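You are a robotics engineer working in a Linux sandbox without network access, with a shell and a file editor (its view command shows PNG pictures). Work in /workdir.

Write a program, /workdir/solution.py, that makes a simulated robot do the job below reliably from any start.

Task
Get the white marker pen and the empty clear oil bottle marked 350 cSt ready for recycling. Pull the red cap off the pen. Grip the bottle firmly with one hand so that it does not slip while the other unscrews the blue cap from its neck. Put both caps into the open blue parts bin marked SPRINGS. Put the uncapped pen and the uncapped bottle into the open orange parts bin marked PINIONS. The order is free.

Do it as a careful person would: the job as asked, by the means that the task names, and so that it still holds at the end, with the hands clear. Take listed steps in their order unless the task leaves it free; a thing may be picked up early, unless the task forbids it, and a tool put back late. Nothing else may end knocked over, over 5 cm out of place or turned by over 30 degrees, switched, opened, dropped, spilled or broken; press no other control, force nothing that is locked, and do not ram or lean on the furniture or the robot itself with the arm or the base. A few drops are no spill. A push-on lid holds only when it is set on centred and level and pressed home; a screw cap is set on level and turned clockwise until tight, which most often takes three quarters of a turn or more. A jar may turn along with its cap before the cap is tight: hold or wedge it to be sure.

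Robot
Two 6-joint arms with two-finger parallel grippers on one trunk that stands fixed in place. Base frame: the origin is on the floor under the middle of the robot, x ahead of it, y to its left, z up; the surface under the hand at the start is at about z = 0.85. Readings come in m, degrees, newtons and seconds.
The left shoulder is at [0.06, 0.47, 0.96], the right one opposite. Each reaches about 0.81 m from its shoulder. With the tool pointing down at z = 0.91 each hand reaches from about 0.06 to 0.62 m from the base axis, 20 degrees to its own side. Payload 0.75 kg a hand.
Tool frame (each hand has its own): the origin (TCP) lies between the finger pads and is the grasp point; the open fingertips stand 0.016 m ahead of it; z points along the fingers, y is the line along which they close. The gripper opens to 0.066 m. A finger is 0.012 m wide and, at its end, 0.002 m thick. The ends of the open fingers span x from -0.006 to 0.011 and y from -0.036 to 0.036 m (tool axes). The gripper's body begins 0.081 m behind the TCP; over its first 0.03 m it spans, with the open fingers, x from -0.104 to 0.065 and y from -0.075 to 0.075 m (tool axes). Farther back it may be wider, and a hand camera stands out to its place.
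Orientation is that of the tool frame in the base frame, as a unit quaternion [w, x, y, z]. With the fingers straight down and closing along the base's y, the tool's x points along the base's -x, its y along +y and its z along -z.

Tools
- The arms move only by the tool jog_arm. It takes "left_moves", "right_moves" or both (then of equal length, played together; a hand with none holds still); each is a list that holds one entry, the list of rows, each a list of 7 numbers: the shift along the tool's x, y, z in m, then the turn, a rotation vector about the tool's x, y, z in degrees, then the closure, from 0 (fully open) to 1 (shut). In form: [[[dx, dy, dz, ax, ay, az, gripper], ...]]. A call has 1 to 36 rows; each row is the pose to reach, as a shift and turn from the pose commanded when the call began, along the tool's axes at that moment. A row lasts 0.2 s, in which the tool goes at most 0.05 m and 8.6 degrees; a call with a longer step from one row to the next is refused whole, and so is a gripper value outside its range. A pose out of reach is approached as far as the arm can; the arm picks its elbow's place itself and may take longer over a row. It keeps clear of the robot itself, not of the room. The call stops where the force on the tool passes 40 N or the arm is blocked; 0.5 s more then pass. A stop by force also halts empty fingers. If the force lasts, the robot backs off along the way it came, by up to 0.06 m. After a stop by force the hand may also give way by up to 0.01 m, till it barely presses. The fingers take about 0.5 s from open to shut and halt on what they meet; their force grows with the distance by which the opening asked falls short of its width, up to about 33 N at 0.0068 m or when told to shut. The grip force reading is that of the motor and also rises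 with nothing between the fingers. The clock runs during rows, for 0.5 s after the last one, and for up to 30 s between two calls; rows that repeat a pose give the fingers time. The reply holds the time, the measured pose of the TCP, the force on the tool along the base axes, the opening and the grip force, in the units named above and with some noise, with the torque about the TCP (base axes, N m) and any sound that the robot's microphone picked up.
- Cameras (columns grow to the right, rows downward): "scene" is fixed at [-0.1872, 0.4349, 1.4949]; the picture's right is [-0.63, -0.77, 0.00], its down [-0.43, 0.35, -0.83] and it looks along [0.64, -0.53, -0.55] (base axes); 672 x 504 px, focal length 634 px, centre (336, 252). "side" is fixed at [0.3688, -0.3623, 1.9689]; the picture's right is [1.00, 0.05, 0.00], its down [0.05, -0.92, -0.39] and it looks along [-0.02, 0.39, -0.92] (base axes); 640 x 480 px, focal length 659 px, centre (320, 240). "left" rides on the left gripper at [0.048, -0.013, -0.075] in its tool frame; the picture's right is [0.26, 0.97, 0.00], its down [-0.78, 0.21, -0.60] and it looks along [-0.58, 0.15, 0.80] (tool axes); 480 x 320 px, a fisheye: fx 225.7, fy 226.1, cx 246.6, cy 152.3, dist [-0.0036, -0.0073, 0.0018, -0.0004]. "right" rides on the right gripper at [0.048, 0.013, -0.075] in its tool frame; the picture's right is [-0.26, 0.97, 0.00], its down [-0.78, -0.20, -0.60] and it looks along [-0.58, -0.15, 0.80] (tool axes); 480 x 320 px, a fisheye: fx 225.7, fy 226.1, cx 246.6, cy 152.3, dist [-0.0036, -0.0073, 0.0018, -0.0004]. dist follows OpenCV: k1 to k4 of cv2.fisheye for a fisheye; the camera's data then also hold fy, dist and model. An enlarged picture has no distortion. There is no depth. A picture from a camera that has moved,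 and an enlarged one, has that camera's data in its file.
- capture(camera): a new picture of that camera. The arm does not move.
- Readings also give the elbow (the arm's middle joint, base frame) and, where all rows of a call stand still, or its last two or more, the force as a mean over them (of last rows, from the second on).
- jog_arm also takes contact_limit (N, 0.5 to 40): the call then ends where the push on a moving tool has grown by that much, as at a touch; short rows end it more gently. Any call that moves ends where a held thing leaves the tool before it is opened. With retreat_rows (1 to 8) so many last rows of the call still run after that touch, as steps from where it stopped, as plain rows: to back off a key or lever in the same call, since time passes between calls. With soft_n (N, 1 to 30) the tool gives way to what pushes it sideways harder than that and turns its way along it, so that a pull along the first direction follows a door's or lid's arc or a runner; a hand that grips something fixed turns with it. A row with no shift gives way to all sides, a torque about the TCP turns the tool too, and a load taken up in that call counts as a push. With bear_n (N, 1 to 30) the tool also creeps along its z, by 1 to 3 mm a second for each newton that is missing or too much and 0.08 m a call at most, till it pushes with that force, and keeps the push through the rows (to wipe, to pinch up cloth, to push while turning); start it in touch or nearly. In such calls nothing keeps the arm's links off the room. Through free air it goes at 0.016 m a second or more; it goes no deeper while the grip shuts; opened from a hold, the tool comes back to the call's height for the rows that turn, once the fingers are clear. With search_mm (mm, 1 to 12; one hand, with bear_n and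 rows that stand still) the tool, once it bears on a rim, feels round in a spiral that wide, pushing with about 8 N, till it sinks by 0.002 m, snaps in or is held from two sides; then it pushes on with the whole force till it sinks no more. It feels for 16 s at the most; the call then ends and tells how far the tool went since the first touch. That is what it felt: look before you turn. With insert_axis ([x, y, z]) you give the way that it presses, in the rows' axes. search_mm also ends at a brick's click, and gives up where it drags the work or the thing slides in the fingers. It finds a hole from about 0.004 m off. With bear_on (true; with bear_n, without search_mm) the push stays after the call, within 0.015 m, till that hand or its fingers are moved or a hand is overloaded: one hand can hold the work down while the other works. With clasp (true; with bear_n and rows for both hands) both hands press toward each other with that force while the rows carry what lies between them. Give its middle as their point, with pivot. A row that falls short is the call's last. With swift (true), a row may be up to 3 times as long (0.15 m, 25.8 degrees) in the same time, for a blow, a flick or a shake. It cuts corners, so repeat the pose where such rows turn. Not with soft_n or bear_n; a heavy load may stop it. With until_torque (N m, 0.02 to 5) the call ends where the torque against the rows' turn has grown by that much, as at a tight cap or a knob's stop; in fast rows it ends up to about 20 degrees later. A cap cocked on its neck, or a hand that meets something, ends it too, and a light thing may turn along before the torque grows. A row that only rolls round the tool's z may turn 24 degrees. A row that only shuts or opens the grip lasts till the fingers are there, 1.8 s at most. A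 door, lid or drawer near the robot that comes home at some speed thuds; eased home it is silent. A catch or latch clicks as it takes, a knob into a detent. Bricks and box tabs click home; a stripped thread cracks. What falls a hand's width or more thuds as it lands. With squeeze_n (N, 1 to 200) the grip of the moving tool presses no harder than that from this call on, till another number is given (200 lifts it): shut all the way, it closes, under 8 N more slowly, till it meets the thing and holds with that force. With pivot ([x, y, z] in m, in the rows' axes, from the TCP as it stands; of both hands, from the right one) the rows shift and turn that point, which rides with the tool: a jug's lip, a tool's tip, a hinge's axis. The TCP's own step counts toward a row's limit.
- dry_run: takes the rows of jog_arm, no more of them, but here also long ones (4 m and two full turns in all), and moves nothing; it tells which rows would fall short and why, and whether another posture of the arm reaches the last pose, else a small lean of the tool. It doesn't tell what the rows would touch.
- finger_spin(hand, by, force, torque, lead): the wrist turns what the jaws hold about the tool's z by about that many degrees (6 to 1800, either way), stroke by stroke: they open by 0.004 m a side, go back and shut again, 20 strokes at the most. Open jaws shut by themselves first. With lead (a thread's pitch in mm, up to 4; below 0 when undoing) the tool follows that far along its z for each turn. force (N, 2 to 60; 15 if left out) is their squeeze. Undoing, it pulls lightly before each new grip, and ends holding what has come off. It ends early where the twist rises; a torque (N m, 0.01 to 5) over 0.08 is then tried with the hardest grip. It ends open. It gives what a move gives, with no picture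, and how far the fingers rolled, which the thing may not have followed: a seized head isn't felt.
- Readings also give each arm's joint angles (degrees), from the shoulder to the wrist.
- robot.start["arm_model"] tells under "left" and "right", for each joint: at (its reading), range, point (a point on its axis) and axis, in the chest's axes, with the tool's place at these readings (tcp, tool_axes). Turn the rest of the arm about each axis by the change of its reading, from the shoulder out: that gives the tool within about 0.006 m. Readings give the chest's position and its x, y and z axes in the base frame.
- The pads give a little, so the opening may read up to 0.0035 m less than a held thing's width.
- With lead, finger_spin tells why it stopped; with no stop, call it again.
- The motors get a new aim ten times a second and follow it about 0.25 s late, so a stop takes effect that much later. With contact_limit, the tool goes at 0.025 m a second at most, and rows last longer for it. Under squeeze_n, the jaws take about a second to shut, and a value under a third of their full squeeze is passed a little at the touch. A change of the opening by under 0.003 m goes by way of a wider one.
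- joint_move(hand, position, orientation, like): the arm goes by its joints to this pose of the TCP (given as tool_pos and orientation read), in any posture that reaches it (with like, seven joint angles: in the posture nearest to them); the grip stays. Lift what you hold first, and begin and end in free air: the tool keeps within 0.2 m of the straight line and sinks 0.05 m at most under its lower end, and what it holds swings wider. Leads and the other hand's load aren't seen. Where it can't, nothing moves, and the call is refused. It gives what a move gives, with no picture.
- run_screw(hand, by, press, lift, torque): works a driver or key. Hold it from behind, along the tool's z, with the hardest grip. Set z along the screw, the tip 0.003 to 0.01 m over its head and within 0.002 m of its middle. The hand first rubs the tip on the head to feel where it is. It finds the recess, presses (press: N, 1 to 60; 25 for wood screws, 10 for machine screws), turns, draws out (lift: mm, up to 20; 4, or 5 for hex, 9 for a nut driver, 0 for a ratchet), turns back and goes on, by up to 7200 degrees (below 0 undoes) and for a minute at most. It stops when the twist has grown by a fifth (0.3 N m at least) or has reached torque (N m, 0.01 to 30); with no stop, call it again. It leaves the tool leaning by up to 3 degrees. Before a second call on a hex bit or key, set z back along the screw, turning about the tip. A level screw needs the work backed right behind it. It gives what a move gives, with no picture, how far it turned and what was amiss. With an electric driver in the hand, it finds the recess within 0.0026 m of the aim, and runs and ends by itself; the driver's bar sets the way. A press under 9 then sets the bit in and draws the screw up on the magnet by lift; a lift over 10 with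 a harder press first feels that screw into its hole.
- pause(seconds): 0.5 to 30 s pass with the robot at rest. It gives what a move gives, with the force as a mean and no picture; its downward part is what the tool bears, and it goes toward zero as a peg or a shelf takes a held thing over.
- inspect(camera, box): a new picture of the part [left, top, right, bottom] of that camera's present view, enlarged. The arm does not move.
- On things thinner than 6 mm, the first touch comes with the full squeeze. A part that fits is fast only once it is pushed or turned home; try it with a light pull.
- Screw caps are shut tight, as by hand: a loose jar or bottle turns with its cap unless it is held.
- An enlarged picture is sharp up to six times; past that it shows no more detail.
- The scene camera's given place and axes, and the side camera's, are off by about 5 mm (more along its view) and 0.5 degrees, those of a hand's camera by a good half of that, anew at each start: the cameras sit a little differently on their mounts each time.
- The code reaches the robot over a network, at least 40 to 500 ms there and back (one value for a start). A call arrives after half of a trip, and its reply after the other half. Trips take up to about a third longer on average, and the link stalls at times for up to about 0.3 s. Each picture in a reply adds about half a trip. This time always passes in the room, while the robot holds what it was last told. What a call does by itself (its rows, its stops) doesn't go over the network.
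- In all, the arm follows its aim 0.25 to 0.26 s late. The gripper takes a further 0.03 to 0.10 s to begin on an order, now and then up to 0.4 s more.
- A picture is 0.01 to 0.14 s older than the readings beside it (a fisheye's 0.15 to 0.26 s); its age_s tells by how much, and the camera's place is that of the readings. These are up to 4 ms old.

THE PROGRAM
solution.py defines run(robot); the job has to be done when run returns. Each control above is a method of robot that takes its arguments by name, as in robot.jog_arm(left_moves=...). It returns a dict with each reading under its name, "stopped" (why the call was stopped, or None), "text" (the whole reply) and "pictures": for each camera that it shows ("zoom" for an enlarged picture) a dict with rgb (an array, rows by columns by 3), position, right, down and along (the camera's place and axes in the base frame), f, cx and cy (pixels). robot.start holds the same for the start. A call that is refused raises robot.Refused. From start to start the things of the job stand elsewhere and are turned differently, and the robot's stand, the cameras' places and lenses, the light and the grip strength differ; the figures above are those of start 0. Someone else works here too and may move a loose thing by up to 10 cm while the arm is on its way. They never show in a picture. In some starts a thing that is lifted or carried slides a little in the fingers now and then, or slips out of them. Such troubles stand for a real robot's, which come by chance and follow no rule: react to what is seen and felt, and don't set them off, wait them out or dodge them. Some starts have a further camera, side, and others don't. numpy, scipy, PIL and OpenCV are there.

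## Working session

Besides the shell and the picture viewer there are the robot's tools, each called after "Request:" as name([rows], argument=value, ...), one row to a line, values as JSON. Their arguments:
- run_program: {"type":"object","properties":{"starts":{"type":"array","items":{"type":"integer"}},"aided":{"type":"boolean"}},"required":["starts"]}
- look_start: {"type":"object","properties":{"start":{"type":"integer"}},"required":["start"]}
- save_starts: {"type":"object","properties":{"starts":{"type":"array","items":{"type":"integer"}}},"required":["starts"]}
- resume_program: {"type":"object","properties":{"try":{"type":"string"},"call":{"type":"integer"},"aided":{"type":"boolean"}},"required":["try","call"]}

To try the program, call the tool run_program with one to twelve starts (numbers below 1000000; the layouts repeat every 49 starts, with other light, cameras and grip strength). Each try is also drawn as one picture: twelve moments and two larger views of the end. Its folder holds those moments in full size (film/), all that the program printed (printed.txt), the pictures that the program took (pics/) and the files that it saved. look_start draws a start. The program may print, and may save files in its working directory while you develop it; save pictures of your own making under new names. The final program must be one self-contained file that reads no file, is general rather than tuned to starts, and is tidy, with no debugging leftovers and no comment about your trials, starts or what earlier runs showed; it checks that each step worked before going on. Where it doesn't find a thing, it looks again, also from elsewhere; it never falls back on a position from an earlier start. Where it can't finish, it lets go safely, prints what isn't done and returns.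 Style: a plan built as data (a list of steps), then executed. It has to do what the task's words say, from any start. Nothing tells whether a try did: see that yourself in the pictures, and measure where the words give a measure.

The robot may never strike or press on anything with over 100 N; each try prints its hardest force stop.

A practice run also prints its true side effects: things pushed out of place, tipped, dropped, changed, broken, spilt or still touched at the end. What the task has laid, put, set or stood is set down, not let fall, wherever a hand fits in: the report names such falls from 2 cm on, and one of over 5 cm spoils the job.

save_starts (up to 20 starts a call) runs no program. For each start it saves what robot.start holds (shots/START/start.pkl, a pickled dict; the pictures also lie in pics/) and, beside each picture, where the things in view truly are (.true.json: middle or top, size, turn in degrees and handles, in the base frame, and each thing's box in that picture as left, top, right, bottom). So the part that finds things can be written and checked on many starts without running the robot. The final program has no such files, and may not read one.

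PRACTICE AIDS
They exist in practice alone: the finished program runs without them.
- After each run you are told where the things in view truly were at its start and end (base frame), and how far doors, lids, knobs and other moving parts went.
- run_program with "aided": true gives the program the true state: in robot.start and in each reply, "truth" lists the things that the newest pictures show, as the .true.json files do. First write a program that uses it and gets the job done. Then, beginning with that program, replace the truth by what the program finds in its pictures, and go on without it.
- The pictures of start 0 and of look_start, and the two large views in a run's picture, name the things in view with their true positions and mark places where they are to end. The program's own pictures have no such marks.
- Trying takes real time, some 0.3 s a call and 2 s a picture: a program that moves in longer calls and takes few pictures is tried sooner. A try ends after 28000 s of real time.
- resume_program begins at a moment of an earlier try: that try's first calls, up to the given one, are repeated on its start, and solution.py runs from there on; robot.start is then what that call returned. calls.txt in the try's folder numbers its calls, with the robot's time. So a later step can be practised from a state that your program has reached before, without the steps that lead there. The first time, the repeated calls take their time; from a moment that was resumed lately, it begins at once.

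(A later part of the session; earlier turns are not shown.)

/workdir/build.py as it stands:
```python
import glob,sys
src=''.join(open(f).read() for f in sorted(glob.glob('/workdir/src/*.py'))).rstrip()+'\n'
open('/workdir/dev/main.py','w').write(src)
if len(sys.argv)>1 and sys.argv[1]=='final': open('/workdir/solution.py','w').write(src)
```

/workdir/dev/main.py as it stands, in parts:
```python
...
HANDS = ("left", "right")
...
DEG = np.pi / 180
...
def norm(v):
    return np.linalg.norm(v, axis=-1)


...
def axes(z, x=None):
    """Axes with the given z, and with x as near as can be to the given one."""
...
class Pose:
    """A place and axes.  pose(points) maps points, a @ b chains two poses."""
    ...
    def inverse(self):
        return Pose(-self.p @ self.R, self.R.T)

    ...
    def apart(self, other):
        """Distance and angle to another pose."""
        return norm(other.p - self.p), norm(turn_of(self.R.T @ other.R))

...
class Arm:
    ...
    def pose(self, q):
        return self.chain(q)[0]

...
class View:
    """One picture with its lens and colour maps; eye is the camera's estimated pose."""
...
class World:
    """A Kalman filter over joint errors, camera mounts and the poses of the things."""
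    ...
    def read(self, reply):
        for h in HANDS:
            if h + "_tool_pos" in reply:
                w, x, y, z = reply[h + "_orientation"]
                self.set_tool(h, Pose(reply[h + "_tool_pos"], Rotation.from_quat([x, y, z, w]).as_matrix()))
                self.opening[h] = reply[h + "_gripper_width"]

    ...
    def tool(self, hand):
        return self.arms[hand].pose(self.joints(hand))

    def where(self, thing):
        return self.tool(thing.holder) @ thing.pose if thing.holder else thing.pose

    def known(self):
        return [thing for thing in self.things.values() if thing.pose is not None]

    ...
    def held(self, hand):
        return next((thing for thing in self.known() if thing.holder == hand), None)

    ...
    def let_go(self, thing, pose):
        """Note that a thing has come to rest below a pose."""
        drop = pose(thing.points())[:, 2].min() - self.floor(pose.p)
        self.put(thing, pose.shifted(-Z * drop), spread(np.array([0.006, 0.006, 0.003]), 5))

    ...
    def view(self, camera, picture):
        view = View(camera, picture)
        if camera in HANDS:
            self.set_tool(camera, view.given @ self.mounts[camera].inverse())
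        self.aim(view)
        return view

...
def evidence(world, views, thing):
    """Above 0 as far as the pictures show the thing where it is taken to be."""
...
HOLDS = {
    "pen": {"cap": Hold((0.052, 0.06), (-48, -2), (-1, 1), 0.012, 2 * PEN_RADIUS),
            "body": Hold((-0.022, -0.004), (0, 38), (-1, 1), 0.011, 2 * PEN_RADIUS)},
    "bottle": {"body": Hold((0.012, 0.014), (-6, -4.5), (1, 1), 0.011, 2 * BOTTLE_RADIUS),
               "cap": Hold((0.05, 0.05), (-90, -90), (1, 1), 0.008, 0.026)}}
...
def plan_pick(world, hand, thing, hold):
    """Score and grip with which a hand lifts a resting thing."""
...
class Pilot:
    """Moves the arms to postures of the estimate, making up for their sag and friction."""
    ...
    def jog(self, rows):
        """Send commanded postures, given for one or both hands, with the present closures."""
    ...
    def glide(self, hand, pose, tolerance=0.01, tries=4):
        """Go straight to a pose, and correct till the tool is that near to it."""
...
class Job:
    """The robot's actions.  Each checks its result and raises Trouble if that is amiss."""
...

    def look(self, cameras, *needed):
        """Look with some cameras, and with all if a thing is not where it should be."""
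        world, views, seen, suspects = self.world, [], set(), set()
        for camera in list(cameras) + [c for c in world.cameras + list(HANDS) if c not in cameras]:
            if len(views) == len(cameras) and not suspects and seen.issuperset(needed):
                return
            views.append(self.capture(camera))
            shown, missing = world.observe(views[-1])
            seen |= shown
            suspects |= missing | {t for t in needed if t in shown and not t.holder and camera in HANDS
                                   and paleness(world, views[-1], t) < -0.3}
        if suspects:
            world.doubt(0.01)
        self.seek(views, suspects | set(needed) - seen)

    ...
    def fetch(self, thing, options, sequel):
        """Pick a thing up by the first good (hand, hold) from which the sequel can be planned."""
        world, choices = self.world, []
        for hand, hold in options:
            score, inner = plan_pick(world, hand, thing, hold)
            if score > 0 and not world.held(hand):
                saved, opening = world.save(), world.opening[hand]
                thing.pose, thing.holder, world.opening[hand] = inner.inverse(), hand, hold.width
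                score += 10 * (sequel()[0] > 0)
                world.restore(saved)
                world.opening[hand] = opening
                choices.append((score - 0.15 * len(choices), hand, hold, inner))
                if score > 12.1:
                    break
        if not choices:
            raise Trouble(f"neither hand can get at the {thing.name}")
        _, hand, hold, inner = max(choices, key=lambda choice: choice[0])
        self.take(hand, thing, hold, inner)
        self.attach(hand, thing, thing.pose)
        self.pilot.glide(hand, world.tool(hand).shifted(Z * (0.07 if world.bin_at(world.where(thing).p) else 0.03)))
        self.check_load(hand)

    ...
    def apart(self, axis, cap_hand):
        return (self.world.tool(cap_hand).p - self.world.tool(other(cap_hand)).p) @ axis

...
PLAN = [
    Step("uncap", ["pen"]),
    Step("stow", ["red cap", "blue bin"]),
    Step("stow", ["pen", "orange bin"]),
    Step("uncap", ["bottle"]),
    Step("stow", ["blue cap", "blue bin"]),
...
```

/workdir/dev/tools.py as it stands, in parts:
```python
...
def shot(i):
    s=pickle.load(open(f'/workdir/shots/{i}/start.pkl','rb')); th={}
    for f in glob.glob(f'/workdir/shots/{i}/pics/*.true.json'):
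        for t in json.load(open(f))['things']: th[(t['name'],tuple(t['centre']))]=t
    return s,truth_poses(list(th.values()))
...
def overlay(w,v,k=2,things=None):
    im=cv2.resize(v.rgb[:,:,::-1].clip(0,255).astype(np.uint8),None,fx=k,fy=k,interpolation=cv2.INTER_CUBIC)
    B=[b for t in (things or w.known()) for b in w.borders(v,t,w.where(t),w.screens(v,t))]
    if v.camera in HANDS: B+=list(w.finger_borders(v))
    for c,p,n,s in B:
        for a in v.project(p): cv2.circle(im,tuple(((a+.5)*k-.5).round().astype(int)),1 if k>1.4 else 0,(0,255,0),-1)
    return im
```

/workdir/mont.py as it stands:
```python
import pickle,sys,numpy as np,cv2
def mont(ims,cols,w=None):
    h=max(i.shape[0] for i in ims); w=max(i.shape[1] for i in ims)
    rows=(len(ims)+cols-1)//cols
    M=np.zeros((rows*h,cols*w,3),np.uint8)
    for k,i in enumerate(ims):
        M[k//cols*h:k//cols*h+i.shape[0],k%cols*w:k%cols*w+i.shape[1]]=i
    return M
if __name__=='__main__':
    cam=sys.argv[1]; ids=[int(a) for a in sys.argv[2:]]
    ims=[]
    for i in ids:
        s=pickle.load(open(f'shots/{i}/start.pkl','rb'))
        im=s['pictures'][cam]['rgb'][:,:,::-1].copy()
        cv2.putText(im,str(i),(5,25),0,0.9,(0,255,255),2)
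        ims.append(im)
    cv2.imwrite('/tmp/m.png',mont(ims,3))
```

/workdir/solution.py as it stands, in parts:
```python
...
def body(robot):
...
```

```bash
cd /workdir && python3 - <<'EOF'
p='src/g_job.py'; s=open(p).read()
s=s.replace('''            score, inner = plan_pick(world, hand, thing, hold)
            if score > 0 and not world.held(hand):
''','''            score, inner = (-1, None) if world.held(hand) else plan_pick(world, hand, thing, hold)
            if score > 0:
''')
open(p,'w').write(s)
EOF
cat > dev/harness.py <<'EOF'
"""Practice wrapper: logs every call, compares the estimate with the truth when aided."""
import sys,pickle,time,traceback,os
sys.path.insert(0,'/workdir/dev')
import numpy as np,cv2
import main
from main import *
from tools import overlay,truth_poses
NAMES={'marker pen':'pen','marker cap':'red cap','damper oil bottle':'bottle','oil bottle cap':'blue cap'}
def mm(v,d=0): return (np.asarray(v)*1000).round(d) if d else (np.asarray(v)*1000).round().astype(int)
class Spy:
    def __init__(s,robot):
        s.robot=robot; s.start=robot.start; s.Refused=robot.Refused; s.n=0; s.log=[]; s.events=[]; s.f=open('log.txt','w'); s.job=None; s.truth=robot.start.get('truth'); s.t0=time.time(); s.rest={}
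    def say(s,*a): print(*a,file=s.f,flush=True)
    def __getattr__(s,name):
        def call(**k):
            st=[f.name for f in traceback.extract_stack() if 'main.py' in f.filename and f.name not in('call','capture','jog','follow','run','<lambda>','work')]
            try: r=getattr(s.robot,name)(**k)
            except s.Refused as e: s.say('REFUSED',name,e); raise
            s.n+=1; s.truth=r.get('truth',s.truth); o=f"{s.n} {'>'.join(st)}"
            if name in('capture','inspect'): o+=' '+k['camera']
            elif name!='jog_arm': o+=' '+name
            for h in HANDS:
                if h+'_moves' in k or k.get('hand')==h:
                    o+=f" {h[0].upper()}{len(k.get(h+'_moves',[[]])[0])} p{mm(r[h+'_tool_pos'])} F{np.round(r[h+'_ft_force']).astype(int)} w{r[h+'_gripper_width']*1000:.1f}"
            if r.get('stopped'): o+=' STOP '+str(r['stopped'])[:120]
            if r.get('heard'): o+=' HEARD '+str(r['heard'])
            s.say(o,f"t{r.get('clock',0):.0f}" if 'clock' in r else '')
            for t in r.get('truth') or []:
                n=NAMES.get(t['name']) or (t['name']=='parts bin' and 'bin')
                if not n or not s.job: continue
                if n=='bin':
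                    c=np.array(t['centre']); old=s.rest.setdefault('bins',[])
                    if all(norm(c-o)>.003 for o in old): old.append(c); s.say('   TRUE bin at',mm(c),t.get('yaw'))
                elif not s.job.world.things[n].holder and s.job.world.things[n].pose is not None:
                    if norm(s.rest.get(n,np.zeros(3))-t['centre'])>.004: s.rest[n]=np.array(t['centre']); s.say('   TRUE',n,'at',mm(t['centre']),t.get('yaw'),t.get('tilt'))
            s.log.append((name,k,{a:b for a,b in r.items() if a!='pictures'},st)); s.events.append(('read',s.log[-1][2]))
            return r
        return call
def snap(w): return dict(errors={k:e.copy() for k,e in w.errors.items()},P=w.P.copy(),q=dict(w.q),opening=dict(w.opening),fb=(w.front,w.back),things={n:(t.pose and (t.pose.p,t.pose.R),t.holder,bool(t.cap),t.lost) for n,t in w.things.items()})
def install(spy):
    vi=View.__init__
    def init(v,c,p): vi(v,c,p); v.picture=p
    View.__init__=init
    observe=World.observe; glide=Pilot.glide; jog=Pilot.jog; spy.lag=[]; ji=Job.__init__; fi=main.find
    def jinit(j,r): spy.job=j; ji(j,r)
    def err(w,ts):
        o=''
        for t in spy.truth or []:
            n=NAMES.get(t['name'])
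            if n and w.things[n].pose is not None and (w.things[n] in ts or w.things[n].holder): o+=f" err {n}{mm(w.where(w.things[n]).p-t['centre'])}"
        return o
    def obs(w,v,things=None):
        if things: return observe(w,v,things)
        t0={h:w.tool(h).p for h in HANDS}; p0={t:t.pose.p for t in w.known()}
        spy.events.append(('see',spy.n,v.camera,v.picture,snap(w)))
        seen,miss=observe(w,v,things)
        o='   seen '+','.join(f"{t.name}{mm(t.pose.p-p0[t]) if norm(t.pose.p-p0[t])>.002 else ''}" for t in seen)+(' MISSING '+','.join(t.name for t in miss) if miss else '')
        if v.camera in HANDS and norm(w.tool(v.camera).p-t0[v.camera])>.002: o+=f" tool{mm(w.tool(v.camera).p-t0[v.camera])}"
        spy.say(o+err(w,seen)); os.makedirs('ov',exist_ok=True); cv2.imwrite(f'ov/{spy.n:03d}_{v.camera}.jpg',overlay(w,v,1.5))
        return seen,miss
    def fnd(w,views,t):
        p=t.pose; t0=time.time(); r=fi(w,views,t)
        spy.say(f'   FIND {t.name} {r} {time.time()-t0:.0f}s',(f'at {mm(t.pose.p)} z{t.pose.R[:,2].round(1)} ev {evidence(w,views,t):.2f}' if t.pose else ''),(f'moved {mm(t.pose.p-p.p)}' if p else ''),err(w,[t])); return r
    def gl(p,hand,pose,*a,**k):
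        d=glide(p,hand,pose,*a,**k); t=p.world.tool(hand)
        if d>.002: spy.say(f"   off {mm(t.p-pose.p)} {t.apart(pose)[1]/DEG:.1f}deg")
        return d
    def jg(p,rows,**k):
        b={h:(p.aims[h].copy(),p.world.q[h].copy()) for h in rows}; jog(p,rows,**k)
        for h in rows: spy.lag.append((spy.n,h,*b[h],np.array(rows[h]),p.world.q[h].copy(),p.preload[h].copy(),p.world.held(h) and p.world.held(h).name))
    def planner(name):
        f=getattr(main,name)
        def g(*a):
            t0=time.time(); r=f(*a); spy.say(f'   PLAN {name[5:]}',*[getattr(x,'name',x) for x in a if isinstance(x,(str,Thing))],f'{r[0]:.2f} {time.time()-t0:.0f}s'); return r
        setattr(main,name,g)
    for n in ('plan_pick','plan_meeting','plan_release'): planner(n)
    World.observe=obs; Pilot.glide=gl; Pilot.jog=jg; Job.__init__=jinit; main.find=fnd
def play(robot,body):
    spy=Spy(robot); install(spy)
    import builtins
    main.print=lambda *a:(spy.say('##',*a),builtins.print(*a))
    try: body(spy)
    except Exception: spy.say(traceback.format_exc()); print(traceback.format_exc()[-400:])
    finally:
        spy.say(f'END real {time.time()-spy.t0:.0f}s')
        pickle.dump((spy.log,spy.lag),open('log.pkl','wb')); pickle.dump((robot.start,spy.events),open('events.pkl','wb'))
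def unsnap(w,d):
    w.errors={k:e.copy() for k,e in d['errors'].items()}; w.P=d['P'].copy(); w.q=dict(d['q']); w.opening=dict(d['opening']); w.front,w.back=d['fb']
    caps={'pen':'red cap','bottle':'blue cap'}
    for n,(p,h,c,l) in d['things'].items():
        t=w.things[n]; t.pose=p and Pose(*p); t.holder=h; t.cap=w.things[caps[n]] if c else None; t.lost=l
def offline(run,call):
    """World and view at a picture of an earlier try."""
    import glob
    start,ev=pickle.load(open(glob.glob(f'/workdir/runs/{run}*/events.pkl')[0],'rb')); w=World(start)
    e=[e for e in ev if e[0]=='see' and e[1]<=call][-1]; unsnap(w,e[4]); return w,w.view(e[2],e[3])
def resumed(spy,run,call):
    start,ev=pickle.load(open(f'/workdir/runs/{run}/events.pkl','rb')); log,lag=pickle.load(open(f'/workdir/runs/{run}/log.pkl','rb'))
    job=Job.__new__(Job); spy.job=job; job.world=w=World(start); job.pilot=Pilot(spy,w)
    e=[e for e in ev if e[0]=='see' and e[1]<=call][-1]; unsnap(w,e[4]); w.observe(w.view(e[2],e[3])); w.read(spy.start); spy.n=call
    for h in HANDS:
        l=[l for l in lag if l[1]==h and l[0]<=call]
        if l: job.pilot.aims[h]=l[-1][4][-1].copy(); job.pilot.preload[h]=l[-1][6].copy()
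        g=[k[h+'_moves'][0][-1][6] for n,k,r,st in log[:call] if h+'_moves' in k]
        if g: job.pilot.closure[h]=g[-1]
    return job
EOF
cat > dev/full.py <<'EOF'
import os
for k in ('OMP_NUM_THREADS','OPENBLAS_NUM_THREADS'): os.environ[k]='1'
import sys; sys.path.insert(0,'/workdir/dev')
import harness
def run(robot): harness.play(robot,harness.main.run)
EOF
python3 build.py; cp dev/full.py solution.py; python3 -c "import solution"
```

```text
(no output)
```

Request:
run_program(starts=[0,1], aided=true)

```text
start 0: the program ran to its end; ended at 0 s after 0 calls; force stops 0; side effects: none; picture: runs/016_start0/film.png
truly, at the start (base frame, m): marker pen middle [0.51, -0.059, 0.858], turned 0.0 degrees; marker cap middle [0.51, -0.112, 0.859], turned 0.0 degrees; parts bin middle [0.332, -0.145, 0.875], turned 18.0 degrees; parts bin middle [0.425, 0.115, 0.875], turned 121.0 degrees; damper oil bottle middle [0.479, 0.254, 0.905], turned -52.0 degrees; oil bottle cap middle [0.479, 0.254, 0.955], turned -52.0 degrees; microfibre cloth middle [0.673, -0.737, 0.853], its own corners [[0.563, -0.644, 0.853], [0.578, -0.841, 0.853], [0.776, -0.827, 0.856], [0.761, -0.63, 0.853]], 100% lying open; dusting brush middle [0.638, -0.444, 0.858], turned -20.0 degrees; sponge middle [0.75, -0.55, 0.869]
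truly, at the end (base frame, m): marker pen middle [0.51, -0.059, 0.858], turned 0.0 degrees; marker cap middle [0.51, -0.112, 0.859], turned 0.0 degrees; parts bin middle [0.332, -0.145, 0.875], turned 18.0 degrees; parts bin middle [0.425, 0.115, 0.875], turned 121.0 degrees; damper oil bottle middle [0.479, 0.254, 0.905], turned -52.0 degrees; oil bottle cap middle [0.479, 0.254, 0.955], turned -52.0 degrees; microfibre cloth middle [0.673, -0.737, 0.853], its own corners [[0.563, -0.644, 0.853], [0.578, -0.841, 0.853], [0.776, -0.827, 0.856], [0.761, -0.63, 0.853]], 100% lying open; dusting brush middle [0.638, -0.444, 0.858], turned -20.0 degrees; sponge middle [0.75, -0.55, 0.869]
dev/main.py", line 1317, in seek
    for content in contents if not thing.lost and thing.pose.apart(before)[0] > 0.008 else []:
                                                  ~~~~~~~~~~~~~~~~^^^^^^^^
  File "/workdir/dev/main.py", line 91, in apart
    return norm(other.p - self.p), norm(turn_of(self.R.T @ other.R))
                ^^^^^^^
AttributeError: 'NoneType' object has no attribute 'p'

start 1: the program ran to its end; ended at 0 s after 0 calls; force stops 0; side effects: none; picture: runs/016_start1/film.png
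truly, at the start (base frame, m): marker pen middle [0.46, -0.009, 0.858], turned 0.0 degrees; marker cap middle [0.46, -0.062, 0.859], turned 0.0 degrees; parts bin middle [0.342, -0.003, 0.875], turned 71.0 degrees; parts bin middle [0.305, 0.192, 0.875], turned 17.0 degrees; damper oil bottle middle [0.454, 0.301, 0.905], turned -93.0 degrees; oil bottle cap middle [0.454, 0.301, 0.955], turned -93.0 degrees; rear axle middle [0.599, 0.092, 0.904], turned to 0.0 degrees (shut 0.0, open 360.0); dusting brush middle [0.588, -0.394, 0.858], turned -20.0 degrees; wheel hub middle [0.599, 0.054, 0.904], turned to 0.0 degrees (shut 0.0, open 360.0); pinion gear middle [0.621, 0.067, 0.907], turned to -0.0 degrees (shut 0.0, open 360.0)
truly, at the end (base frame, m): marker pen middle [0.46, -0.009, 0.858], turned 0.0 degrees; marker cap middle [0.46, -0.062, 0.859], turned 0.0 degrees; parts bin middle [0.342, -0.003, 0.875], turned 71.0 degrees; parts bin middle [0.305, 0.192, 0.875], turned 17.0 degrees; damper oil bottle middle [0.454, 0.301, 0.905], turned -93.0 degrees; oil bottle cap middle [0.454, 0.301, 0.955], turned -93.0 degrees; rear axle middle [0.599, 0.092, 0.904], turned to 0.0 degrees (shut 0.0, open 360.0); dusting brush middle [0.588, -0.394, 0.858], turned -20.0 degrees; wheel hub middle [0.599, 0.054, 0.904], turned to 0.0 degrees (shut 0.0, open 360.0); pinion gear middle [0.621, 0.067, 0.907], turned to -0.0 degrees (shut 0.0, open 360.0)
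truly, parts that move: rear axle turns from 0 (shut) to 360 (open) degrees: 0 at the start, 0 to 0 on the way, 0 at the end; wheel hub turns from 0 (shut) to 360 (open) degrees: 0 at the start, 0 to 0 on the way, 0 at the end; pinion gear turns from 0 (shut) to 360 (open) degrees: -0 at the start, -0 to -0 on the way, -0 at the end
dev/main.py", line 1317, in seek
    for content in contents if not thing.lost and thing.pose.apart(before)[0] > 0.008 else []:
                                                  ~~~~~~~~~~~~~~~~^^^^^^^^
  File "/workdir/dev/main.py", line 91, in apart
    return norm(other.p - self.p), norm(turn_of(self.R.T @ other.R))
                ^^^^^^^
AttributeError: 'NoneType' object has no attribute 'p'
```

```bash
cd /workdir && python3 - <<'EOF'
p='src/g_job.py'; s=open(p).read()
a=s.index("                for content in contents if not"); b=s.index("    def look(self")
s=s[:a]+'''                if contents and norm(thing.pose.p - before.p) > 0.008:
                    way = thing.pose.R[:, 0] * np.sign(thing.pose.R[:, 0] @ before.R[:, 0])
                    for content in contents:
                        world.let_go(content, Pose(thing.pose.p, axes(Z, way)) @ before.inverse() @ content.pose)

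'''+s[b:]
open(p,'w').write(s)
EOF
python3 build.py; python3 -m pyflakes dev/main.py 2>&1 | head; cd dev; python3 - <<'EOF'
from tools import *
class R: 
    Refused=Exception
s,T=shot(0); r=R(); r.start=s; j=Job(r); print([(t.name,t.lost,t.pose.p*100) for t in j.world.known()],j.world.front,j.world.back)
w=j.world; t=w.things['pen']; print(plan_pick(w,'right',t,HOLDS['pen']['cap'])[0])
EOF
```

```text
python3.13: No module named pyflakes
[('blue bin', False, array([ 33.4, -15. ,  87.5])), ('orange bin', False, array([43. , 11.3, 87.5])), ('pen', False, array([51.6, -6.4, 85.8])), ('bottle', False, array([48.5, 25.4, 90.5]))] 0.26585349702057964 0.5501014007908209
2.6851673254172246
```

Request:
run_program(starts=[0], aided=true)

```text
start 0: the program ran to its end; ended at 266 s after 157 calls; force stops 0; side effects: oil/cap is still touched; picture: runs/017_start0/film.png
truly, at the start (base frame, m): marker pen middle [0.51, -0.059, 0.858], turned 0.0 degrees; marker cap middle [0.51, -0.112, 0.859], turned 0.0 degrees; parts bin middle [0.332, -0.145, 0.875], turned 18.0 degrees; parts bin middle [0.425, 0.115, 0.875], turned 121.0 degrees; damper oil bottle middle [0.479, 0.254, 0.905], turned -52.0 degrees; oil bottle cap middle [0.479, 0.254, 0.955], turned -52.0 degrees; microfibre cloth middle [0.673, -0.737, 0.853], its own corners [[0.563, -0.644, 0.853], [0.578, -0.841, 0.853], [0.776, -0.827, 0.856], [0.761, -0.63, 0.853]], 100% lying open; dusting brush middle [0.638, -0.444, 0.858], turned -20.0 degrees; sponge middle [0.75, -0.55, 0.869]
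truly, at the end (base frame, m): marker pen middle [0.45, 0.087, 0.863], turned 123.0 degrees; marker cap middle [0.334, -0.16, 0.863], turned 102.0 degrees; parts bin middle [0.332, -0.145, 0.875], turned 18.0 degrees; parts bin middle [0.427, 0.113, 0.875], turned 120.0 degrees; damper oil bottle middle [0.429, 0.11, 0.873], turned -60.0 degrees; oil bottle cap middle [0.317, -0.131, 0.985], turned -130.0 degrees; wheel hub middle [0.649, 0.004, 0.904], turned to 0.0 degrees (shut 0.0, open 360.0); rear axle middle [0.649, 0.042, 0.904], turned to 0.0 degrees (shut 0.0, open 360.0); lap timer reset key middle [0.658, 0.627, 0.866], slid to -0.0 (shut 0.0, open 0.001); spur gear middle [0.66, -0.254, 0.859], turned -90.0 degrees; lap timer start key middle [0.658, 0.653, 0.866], slid to -0.0 (shut 0.0, open 0.001); pinion gear middle [0.671, 0.017, 0.907], turned to -0.0 degrees (shut 0.0, open 360.0); parts tray middle [0.66, -0.28, 0.863], turned -90.0 degrees; battery pack middle [0.65, 0.47, 0.862], turned -83.0 degrees; pocket lap timer middle [0.67, 0.64, 0.859], turned -90.0 degrees; spur gear middle [0.66, -0.304, 0.859], turned -90.0 degrees
truly, parts that move: lap timer reset key slides from 0 (shut) to 1 (open) mm: -0 at the start, -0 to -0 on the way, -0 at the end; lap timer start key slides from 0 (shut) to 1 (open) mm: -0 at the start, -0 to -0 on the way, -0 at the end; wheel hub turns from 0 (shut) to 360 (open) degrees: 0 at the start, 0 to 0 on the way, 0 at the end; pinion gear turns from 0 (shut) to 360 (open) degrees: -0 at the start, -0 to -0 on the way, -0 at the end; rear axle turns from 0 (shut) to 360 (open) degrees: 0 at the start, 0 to 0 on the way, 0 at the end; tie rod turns from -15 (shut) to 15 (open) degrees: 0 at the start, 0 to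 0 on the way, 0 at the end
stow blue cap: the blue cap has slid in the fingers
stow blue cap: no room to set the blue cap down
stow blue cap: no room to set the blue cap down
stow blue cap: no room to set the blue cap down
stow blue cap: no room to set the blue cap down
stow blue cap: no room to set the blue cap down
Not done: stow blue cap in the blue bin
```

```bash
cd /workdir; cat runs/017_start0/log.txt | cut -c1-170
```

```text
   seen 
   seen 
   seen 
   seen 
   FIND blue bin True 1s at [ 332 -149  875] z[ 0. -0.  1.] ev 0.44  
   FIND orange bin True 1s at [428 113 875] z[ 0. -0.  1.] ev 0.45  
   FIND pen True 0s at [516 -64 859] z[-0. -1.  0.] ev 0.48   err pen[ 6 -5  1]
   FIND bottle True 2s at [485 254 905] z[ 0. -0.  1.] ev 0.34   err bottle[6 0 0]
1 uncap>locate>look scene 
   TRUE pen at [510 -59 858] 0.0 90
   TRUE bin at [ 332 -145  875] 18.0
   TRUE bin at [425 115 875] 121.0
   TRUE bottle at [479 254 905] -52.0 0
   seen blue bin,orange bin,pen,bottle err pen[ 6 -6  0] err bottle[6 0 0]
2 uncap>locate>look side 
   seen blue bin,orange bin,pen,bottle err pen[ 5 -6  0] err bottle[6 0 0]
   PLAN pick right pen 2.69 0s
   PLAN meeting pen right 3.29 2s
3 uncap>fetch>take>make_way>park>travel L12 p[ 376  585 1115] F[-12  -4  -9] w66.0 t11
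4 uncap>fetch>take>travel R17 p[ 513 -160  912] F[-19 -10   0] w33.0 t16
5 uncap>fetch>take>confirm>look right 
   seen blue bin[-4  0  0],pen[-3 -1  0] tool[  1 -13   0] err pen[ 2 -7  0]
6 uncap>fetch>take>glide R3 p[ 511 -133  892] F[2 1 6] w33.0 t18
   off [ 1 -3 -1] 0.4deg
7 uncap>fetch>take>confirm>look right 
   seen blue bin,pen tool[-2  0 -2] err pen[ 1 -8  0]
8 uncap>fetch>take>glide R3 p[ 510 -125  874] F[-17 -10   2] w33.0 t20
9 uncap>fetch>take>glide R3 p[ 510 -120  874] F[12  5  0] w33.0 t21
10 uncap>fetch>take>glide R3 p[ 508 -122  870] F[16  9 -3] w33.0 t22
11 uncap>fetch>take>glide R3 p[ 511 -122  876] F[-4 -1 -8] w33.0 t24
12 uncap>fetch>take>glide R3 p[ 511 -118  872] F[8 4 3] w33.0 t25
13 uncap>fetch>take>glide R3 p[ 511 -116  876] F[-18 -10   0] w33.0 t27
14 uncap>fetch>take>glide R3 p[ 511 -115  870] F[3 3 6] w33.0 t28
   off [1 2 2] 0.7deg
15 uncap>fetch>take>shut>jaws R3 p[ 510 -115  870] F[-16  -8   3] w15.8 t30
16 uncap>fetch>glide R4 p[ 509 -117  881] F[ 0  0 -9] w15.8 t31
17 uncap>fetch>glide R3 p[ 510 -115  903] F[20 11 -4] w15.8 t33
   off [0 0 3] 0.6deg
18 uncap>fetch>check_load>look right 
   seen blue bin,pen[-3  0 -2] err pen[ 1 -8  2]
   PLAN meeting pen right 3.27 2s
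19 uncap>travel R11 p[399 -58 976] F[-8 -8  0] w15.8 t39
20 uncap>glide R3 p[404 -56 961] F[-14 -11  -2] w15.8 t40
   off [ 1 -1 -2] 0.2deg
21 uncap>check_load>look right 
   seen pen err pen[ 2 -6  1]
22 uncap>take>travel L22 p[ 353  258 1042] F[-8 13 -4] w33.0 t46
23 uncap>take>travel L19 p[326  -3 975] F[-3 14  2] w33.0 t51
24 uncap>take>confirm>look left 
   seen orange bin,bottle tool[-3 -4 -1] err pen[ 3 -8  0] err bottle[ 2 -2  0]
25 uncap>take>confirm>look scene 
   seen blue bin,bottle err pen[ 3 -8  0] err bottle[ 2 -2  0]
26 uncap>take>confirm>look side 
   seen orange bin,bottle err pen[ 3 -8  0] err bottle[ 2 -2  0]
27 uncap>take>confirm>look right 
   seen pen err pen[ 2 -6  2]
28 uncap>take>glide L4 p[368   6 963] F[-6 17  3] w33.0 t55
29 uncap>take>confirm>look left 
   seen orange bin,bottle err pen[ 3 -8  1] err bottle[ 2 -2  0]
30 uncap>take>confirm>look scene 
   seen blue bin,bottle err pen[ 3 -8  1] err bottle[ 2 -2  0]
31 uncap>take>confirm>look side 
   seen orange bin,bottle err pen[ 3 -8  1] err bottle[ 2 -2  0]
32 uncap>take>confirm>look right 
   seen pen err pen[ 2 -6  1]
33 uncap>take>glide L3 p[386   2 955] F[-8 17  3] w33.0 t59
34 uncap>take>glide L3 p[398  -1 953] F[-7 17  1] w33.0 t60
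35 uncap>take>shut>jaws L3 p[399  -2 953] F[-6 18  3] w13.2 t62
36 uncap>pull>shove L4 p[396  35 940] F[  5 -17  -2] w13.2 R4 p[411 -94 944] F[14 12 -4] w15.8 HEARD pop t64
37 uncap>check_load>look left 
   seen pen[-3  0 -3],bottle err pen[ 0 -5  1] err red cap[ 2 -8  1] err bottle[ 2 -2  0]
38 uncap>check_load>look right 
   seen blue bin,red cap tool[-2  0 -1] err pen[ 0 -5  1] err red cap[-2 -6  0]
39 stow>locate>look scene 
   seen blue bin,bottle err pen[ 0 -5  1] err red cap[-2 -6  0] err bottle[ 2 -2  0]
40 stow>locate>look side 
   seen blue bin,orange bin,pen,bottle err pen[ 0 -5  1] err red cap[-2 -6  0] err bottle[ 2 -2  0]
   PLAN release red cap blue bin 2.30 1s
41 stow>release>make_way>travel L4 p[ 395   39 1000] F[ 0  0 -8] w13.2 t70
42 stow>release>travel R20 p[ 327 -153  959] F[-12 -10  -4] w15.8 t74
43 stow>release>check>confirm>look right 
   seen blue bin,red cap tool[-2  2  1] err pen[ 1 -5  1] err red cap[-3 -6  1]
44 stow>release>glide R4 p[ 334 -154  923] F[1 2 5] w15.8 t77
45 stow>release>check>confirm>look right 
   seen blue bin,red cap err pen[ 1 -5  1] err red cap[-3 -6  2]
46 stow>release>glide R3 p[ 333 -154  890] F[1 2 6] w15.8 t79
47 stow>release>check>confirm>look right 
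   seen blue bin,red cap err pen[ 0 -5  1] err red cap[-3 -6  2]
48 stow>release>glide R3 p[ 334 -155  877] F[2 2 6] w15.8 t81
49 stow>release>jaws R3 p[ 334 -155  876] F[3 3 5] w24.8 t83
50 stow>release>glide R4 p[ 333 -154  897] F[  1  -1 -10] w24.8 t84
   TRUE red cap at [ 334 -160  863] 102.0 90
   off [-1  0 -9] 1.5deg
51 stow>release>glide R4 p[ 334 -152  952] F[ 0  0 -8] w24.8 t86
52 stow>look right 
   seen blue bin,red cap err pen[ 0 -4  1] err red cap[-3 -6  3]
53 stow>locate>look scene 
   seen blue bin MISSING red cap err pen[ 0 -4  1]
54 stow>locate>look side 
   seen orange bin,pen,bottle err pen[ 1 -4  1] err bottle[ 2 -2  0]
55 stow>locate>look left 
   seen pen,bottle err pen[ 1 -3  2] err bottle[ 2 -1  0]
56 stow>locate>look right 
   seen blue bin,red cap err pen[ 1 -3  2] err red cap[-3 -6  2]
   FIND red cap True 1s at [ 331 -166  865] z[1.  0.2 0.2] ev 0.40 moved [0 0 0]  err pen[ 1 -3  2] err red cap[-3 -6  2]
   PLAN release pen orange bin 2.34 1s
57 stow>release>make_way>park>travel R14 p[ 381 -574 1133] F[-10   5 -10] w24.8 t95
58 stow>release>travel L22 p[ 413   75 1010] F[-10  18  -7] w13.2 t101
59 stow>release>travel L22 p[431 108 997] F[ 16 -14   2] w13.2 t106
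60 stow>release>travel L4 p[432 109 946] F[-13  12  -4] w13.2 t108
61 stow>release>check>confirm>look left 
   seen orange bin,pen tool[-3  1 -4] err pen[ 1 -2  0]
62 stow>release>glide L3 p[435 104 920] F[ 4 -3  7] w13.2 t110
63 stow>release>check>confirm>look left 
   seen orange bin,pen err pen[ 0 -2  2]
64 stow>release>glide L3 p[434 104 884] F[ 2 -3  6] w13.2 t112
   off [-2 -1 -1] 0.6deg
65 stow>release>check>confirm>look left 
   seen pen err pen[ 0 -2  4]
66 stow>release>check>confirm>look scene 
   seen blue bin,orange bin,red cap,pen[0 0 2] err pen[-1 -3  1] err red cap[-3 -6  0]
67 stow>release>check>confirm>look side 
   seen orange bin,red cap,pen,bottle,blue bin err pen[-1 -3  0] err red cap[-3 -6  0] err bottle[ 2 -1  0]
68 stow>release>check>confirm>look right 
   seen  err pen[-1 -3  1]
69 stow>release>glide L3 p[437 105 876] F[ 4 -4  7] w13.0 t116
70 stow>release>glide L3 p[437 107 874] F[ 3 -4  4] w13.0 t117
71 stow>release>jaws L3 p[437 108 874] F[-1  0  0] w22.0 t119
72 stow>release>glide L4 p[435 109 891] F[ -2   3 -10] w22.0 t121
   TRUE pen at [438 105 862] -58.0 90
   off [ -2   2 -14] 1.5deg
73 stow>release>glide L4 p[437 105 951] F[-2  1 -9] w22.0 t122
74 stow>look left 
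   seen orange bin,pen[5 0 1] err pen[-1 -2  5]
75 uncap>locate>look scene 
   seen blue bin,orange bin,red cap,pen err pen[-1 -2  3] err red cap[-3 -6  0]
76 uncap>locate>look side 
   seen blue bin,orange bin,red cap,pen err pen[-1 -2  3] err red cap[-3 -6  0]
   PLAN pick left bottle 2.49 1s
   PLAN meeting bottle right 2.75 4s
77 uncap>fetch>take>travel L22 p[ 471  301 1087] F[18 -1  1] w62.0 t135
78 uncap>fetch>take>travel L10 p[496 318 929] F[-19  -1   4] w62.0 t138
79 uncap>fetch>take>confirm>look left 
   seen orange bin,bottle tool[ 0  1 -3] err bottle[-1 -1  0]
80 uncap>fetch>take>glide L3 p[482 285 913] F[19  2 -9] w62.0 t140
81 uncap>fetch>take>glide L3 p[483 285 921] F[14  0 -8] w62.0 t141
82 uncap>fetch>take>confirm>look left 
   seen orange bin,bottle err bottle[-1 -1  0]
83 uncap>fetch>take>glide L3 p[480 268 920] F[18  1 -8] w62.0 t143
84 uncap>fetch>take>glide L3 p[476 257 918] F[17  1 -8] w62.0 t145
85 uncap>fetch>take>shut>jaws L3 p[476 257 919] F[9 1 0] w34.8 t146
86 uncap>fetch>glide L3 p[476 257 947] F[14 -1 -8] w34.8 t148
87 uncap>fetch>check_load>look left 
   seen bottle err bottle[ 0  0 -1]
   PLAN meeting bottle right 2.73 4s
88 uncap>travel L22 p[ 416   45 1004] F[ 14 -21   3] w34.8 t158
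89 uncap>travel L2 p[ 411   30 1004] F[ 12 -20   3] w34.8 t159
90 uncap>glide L3 p[ 409   29 1004] F[ 12 -20   2] w34.8 t161
91 uncap>check_load>look left 
   seen bottle err bottle[-4 -3 -2]
92 uncap>take>travel R16 p[ 429  -65 1025] F[-14  -9   0] w51.7 t165
93 uncap>take>confirm>look right 
   seen blue bin,orange bin,pen,bottle tool[ 1 -3  1] err pen[-2 -3  3] err bottle[-3 -4  1]
94 uncap>take>glide R3 p[ 421  -33 1027] F[-14 -11   1] w51.7 t168
95 uncap>take>confirm>look right 
   seen orange bin,pen,bottle err pen[-2 -3  3] err bottle[-3 -5  2]
96 uncap>take>glide R3 p[ 421  -16 1021] F[-13 -11   0] w51.7 t170
97 uncap>take>glide R3 p[ 420  -14 1022] F[-11 -11  -1] w51.7 t171
98 uncap>take>glide R3 p[ 418   -5 1019] F[-14 -11   1] w51.7 t173
99 uncap>take>shut>jaws R3 p[ 418   -5 1019] F[-10  -8   1] w24.3 t174
100 uncap>unscrew>shove L3 p[ 400   36 1004] F[ 11 -30   6] w34.8 R3 p[ 410    2 1018] F[-8  4  0] w24.3 t176
101 uncap>unscrew>shove R22 p[ 413    1 1016] F[-4  4  1] w24.3 t181
102 uncap>unscrew>shove L3 p[ 406   34 1009] F[-12  24 -12] w34.8 R3 p[ 420   -3 1019] F[-6 -5  0] w24.3 t182
103 uncap>unscrew>jaws R3 p[ 420   -3 1018] F[ 1 -2  2] w52.2 t184
104 uncap>unscrew R22 p[ 420   -3 1018] F[-1 -1  2] w52.2 t189
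105 uncap>unscrew R4 p[ 420   -3 1018] F[-2 -1  1] w52.2 t191
106 uncap>unscrew>confirm>look right 
   seen orange bin,pen,bottle[-2  0  0] err pen[-2 -3  3] err bottle[-2 -9  2]
107 uncap>unscrew>glide R3 p[ 419   -9 1016] F[ 1  3 -8] w52.2 t193
108 uncap>unscrew>glide R3 p[ 421   -7 1026] F[ 3  2 -7] w52.2 t194
109 uncap>unscrew>glide R3 p[ 419   -6 1027] F[19 12 -2] w52.2 t196
110 uncap>unscrew>shut>jaws R3 p[ 419   -7 1028] F[12  7  0] w24.3 t198
111 uncap>unscrew>shove L3 p[ 399   35 1011] F[ 10 -29   9] w34.8 R3 p[ 411   -2 1025] F[13 20 -1] w24.3 t199
112 uncap>unscrew>shove R22 p[ 417   -8 1028] F[10  8  0] w24.0 t204
113 uncap>pull>shove L4 p[402  83 985] F[ 10 -17   1] w34.8 R4 p[ 423  -42 1048] F[16 12 -2] w24.0 t206
114 uncap>check_load>look left 
   seen pen,bottle[-2  0  0] tool[ 0  4 -3] err pen[-2 -2  3] err bottle[-2 -5  1] err blue cap[-3 -4  0]
115 uncap>check_load>look right 
   seen blue cap[-2  0 -3] err bottle[-2 -5  1] err blue cap[-1 -4  3]
116 stow>locate>look scene 
   seen blue bin,orange bin,red cap,pen err pen[-2 -2  2] err red cap[-3 -6  0] err bottle[-2 -5  0] err blue cap[-1 -4  3]
117 stow>locate>look side 
   seen orange bin,red cap,pen,bottle,blue bin err pen[-2 -2  2] err red cap[-3 -6 -1] err bottle[-2 -5  1] err blue cap[-1 -3  3]
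   PLAN release blue cap blue bin 2.27 2s
118 stow>release>make_way>travel L4 p[ 399   88 1036] F[  0   1 -10] w34.8 t212
119 stow>release>travel R21 p[ 314 -126  940] F[13 16  0] w24.0 t218
120 stow>release>check>confirm>look right 
   seen blue bin,red cap MISSING blue cap tool[-1  1 -2] err red cap[-3 -6  0] err bottle[-2 -4  1] err blue cap[-2 -5  1]
121 stow>release>check>confirm>look scene 
   seen blue bin,orange bin,red cap,pen err pen[-2 -2  2] err red cap[-3 -6  0] err bottle[-2 -4  0] err blue cap[-2 -5  1]
122 stow>release>check>confirm>look side 
   seen blue bin,orange bin,pen,bottle err pen[-2 -2  2] err bottle[-2 -3  0] err blue cap[-2 -5  1]
123 stow>release>check>confirm>look left 
   seen bottle err bottle[-2 -4  1] err blue cap[-2 -5  1]
   FIND blue cap True 1s at [-7  0 -8] z[-0.6  0.  -0.8] ev 0.16 moved [ -5   0 -14]  err bottle[-2 -4  1] err blue cap[ 4 -3 13]
## stow blue cap: the blue cap has slid in the fingers
124 stow>locate>look scene 
   seen blue bin,orange bin,red cap,pen err pen[-2 -2  2] err red cap[-3 -6  0] err bottle[-2 -4  1] err blue cap[ 4 -3 12]
125 stow>locate>look side 
   seen orange bin,pen,bottle err pen[-2 -2  2] err bottle[-3 -4  0] err blue cap[ 4 -3 12]
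   PLAN release blue cap blue bin -1.19 0s
   PLAN release blue cap blue bin -1.21 0s
   PLAN release blue cap -1.35 0s
## stow blue cap: no room to set the blue cap down
126 stow>locate>look scene 
   seen blue bin,orange bin,red cap,pen err pen[-1 -2  2] err red cap[-3 -6  0] err bottle[-3 -4  0] err blue cap[ 4 -3 12]
127 stow>locate>look side 
   seen orange bin,pen,bottle err pen[-1 -3  2] err bottle[-2 -3  0] err blue cap[ 4 -3 12]
   PLAN release blue cap blue bin -1.25 0s
   PLAN release blue cap blue bin -1.21 0s
   PLAN release blue cap -1.29 0s
## stow blue cap: no room to set the blue cap down
128 stow>locate>look scene 
   seen blue bin,orange bin,red cap,pen err pen[-1 -2  2] err red cap[-3 -6  0] err bottle[-2 -3 -1] err blue cap[ 4 -3 12]
129 stow>locate>look side 
   seen orange bin,pen,bottle err pen[-1 -3  2] err bottle[-2 -3 -1] err blue cap[ 4 -3 12]
   PLAN release blue cap blue bin -1.21 0s
   PLAN release blue cap blue bin -1.22 0s
   PLAN release blue cap -1.33 0s
## stow blue cap: no room to set the blue cap down
130 stow>locate>look scene 
   seen blue bin,orange bin,red cap,pen err pen[-1 -2  2] err red cap[-3 -6  0] err bottle[-2 -3 -1] err blue cap[ 4 -3 12]
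131 stow>locate>look side 
   seen orange bin,pen,bottle err pen[-1 -3  1] err bottle[-2 -4 -1] err blue cap[ 5 -3 12]
   PLAN release blue cap blue bin -1.22 0s
   PLAN release blue cap blue bin -1.22 0s
   PLAN release blue cap -3.38 0s
## stow blue cap: no room to set the blue cap down
132 stow>locate>look scene 
   seen blue bin,orange bin,red cap,pen err pen[-1 -3  2] err red cap[-3 -6  0] err bottle[-2 -4 -2] err blue cap[ 5 -3 12]
133 stow>locate>look side 
   seen orange bin,pen,bottle err pen[-1 -3  1] err bottle[-3 -4 -2] err blue cap[ 5 -3 11]
   PLAN release blue cap blue bin -1.22 0s
   PLAN release blue cap blue bin -1.23 0s
   PLAN release blue cap -1.35 0s
## stow blue cap: no room to set the blue cap down
   PLAN release blue cap -1.32 0s
134 stow>locate>look scene 
   seen blue bin,orange bin,red cap,pen err pen[-1 -3  1] err red cap[-3 -6  0] err bottle[-2 -4 -2] err blue cap[ 5 -3 11]
135 stow>locate>look side 
   seen orange bin,pen,bottle err pen[-1 -3  1] err bottle[-3 -4 -2] err blue cap[ 5 -3 11]
   PLAN release bottle orange bin 1.88 3s
136 stow>release>make_way>travel R4 p[ 312 -127  984] F[ 7  6 -4] w24.0 t235
137 stow>release>travel L15 p[414 106 960] F[-13  12  -4] w34.8 t239
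138 stow>release>check>confirm>look left 
   seen orange bin,bottle err bottle[-4 -3  1] err blue cap[ 2 -4 13]
139 stow>release>glide L3 p[414 104 932] F[ 4 -4  6] w34.8 t241
140 stow>release>check>confirm>look left 
   seen orange bin,bottle err bottle[-3 -3  2] err blue cap[ 2 -4 14]
141 stow>release>glide L3 p[413 104 897] F[ 3 -5  6] w34.8 t243
142 stow>release>check>confirm>look left 
   seen orange bin,bottle err bottle[-2 -2  2] err blue cap[ 2 -5 13]
143 stow>release>glide L3 p[414 102 890] F[ 3 -5 11] w34.8 t246
144 stow>release>glide L3 p[413 103 888] F[ 12 -10  18] w34.8 t247
145 stow>release>glide L3 p[412 105 885] F[-7  8  9] w34.8 t248
   TRUE pen at [441 102 862] -57.0 90
   TRUE bin at [429 110 875] 121.0
146 stow>release>jaws L3 p[412 105 885] F[ 4 -4  2] w43.7 t251
   TRUE pen at [450  87 863] 123.0 90
147 stow>release>glide L3 p[409 105 902] F[-11  11  -5] w43.7 t253
   TRUE bottle at [429 110 873] -60.0 90
   off [ -3   1 -12] 1.8deg
148 stow>release>glide L4 p[412 106 945] F[ -1   2 -10] w43.7 t254
   off [  0   2 -14] 1.4deg
149 stow>look left 
   seen orange bin,bottle tool[-1  2  0] err bottle[-5  0  3] err blue cap[ 2 -5 13]
150 park>travel L22 p[ 378  548 1110] F[-11  -3 -11] w43.7 t260
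151 park>travel L3 p[ 375  588 1126] F[-12  -6 -13] w43.7 t262
152 look scene 
   seen blue bin,orange bin,red cap,bottle[-1 -1 -3] err red cap[-3 -6  0] err bottle[-6 -1  0] err blue cap[ 2 -5 13]
153 look side 
   seen blue bin,orange bin,bottle err bottle[-5 -1  0] err blue cap[ 2 -5 13]
154 look scene 
   seen blue bin,orange bin,red cap,bottle err red cap[-3 -6  0] err bottle[-5 -1  0] err blue cap[ 2 -5 13]
155 look side 
   seen blue bin,orange bin,bottle err bottle[-4 -1  0] err blue cap[ 2 -5 13]
156 look scene 
   seen blue bin,orange bin,red cap,bottle err red cap[-3 -6  0] err bottle[-4 -1  0] err blue cap[ 2 -5 13]
157 look side 
   seen blue bin,orange bin,bottle err bottle[-4 -1  0] err blue cap[ 2 -5 13]
## Not done: stow blue cap in the blue bin
END real 832s
```

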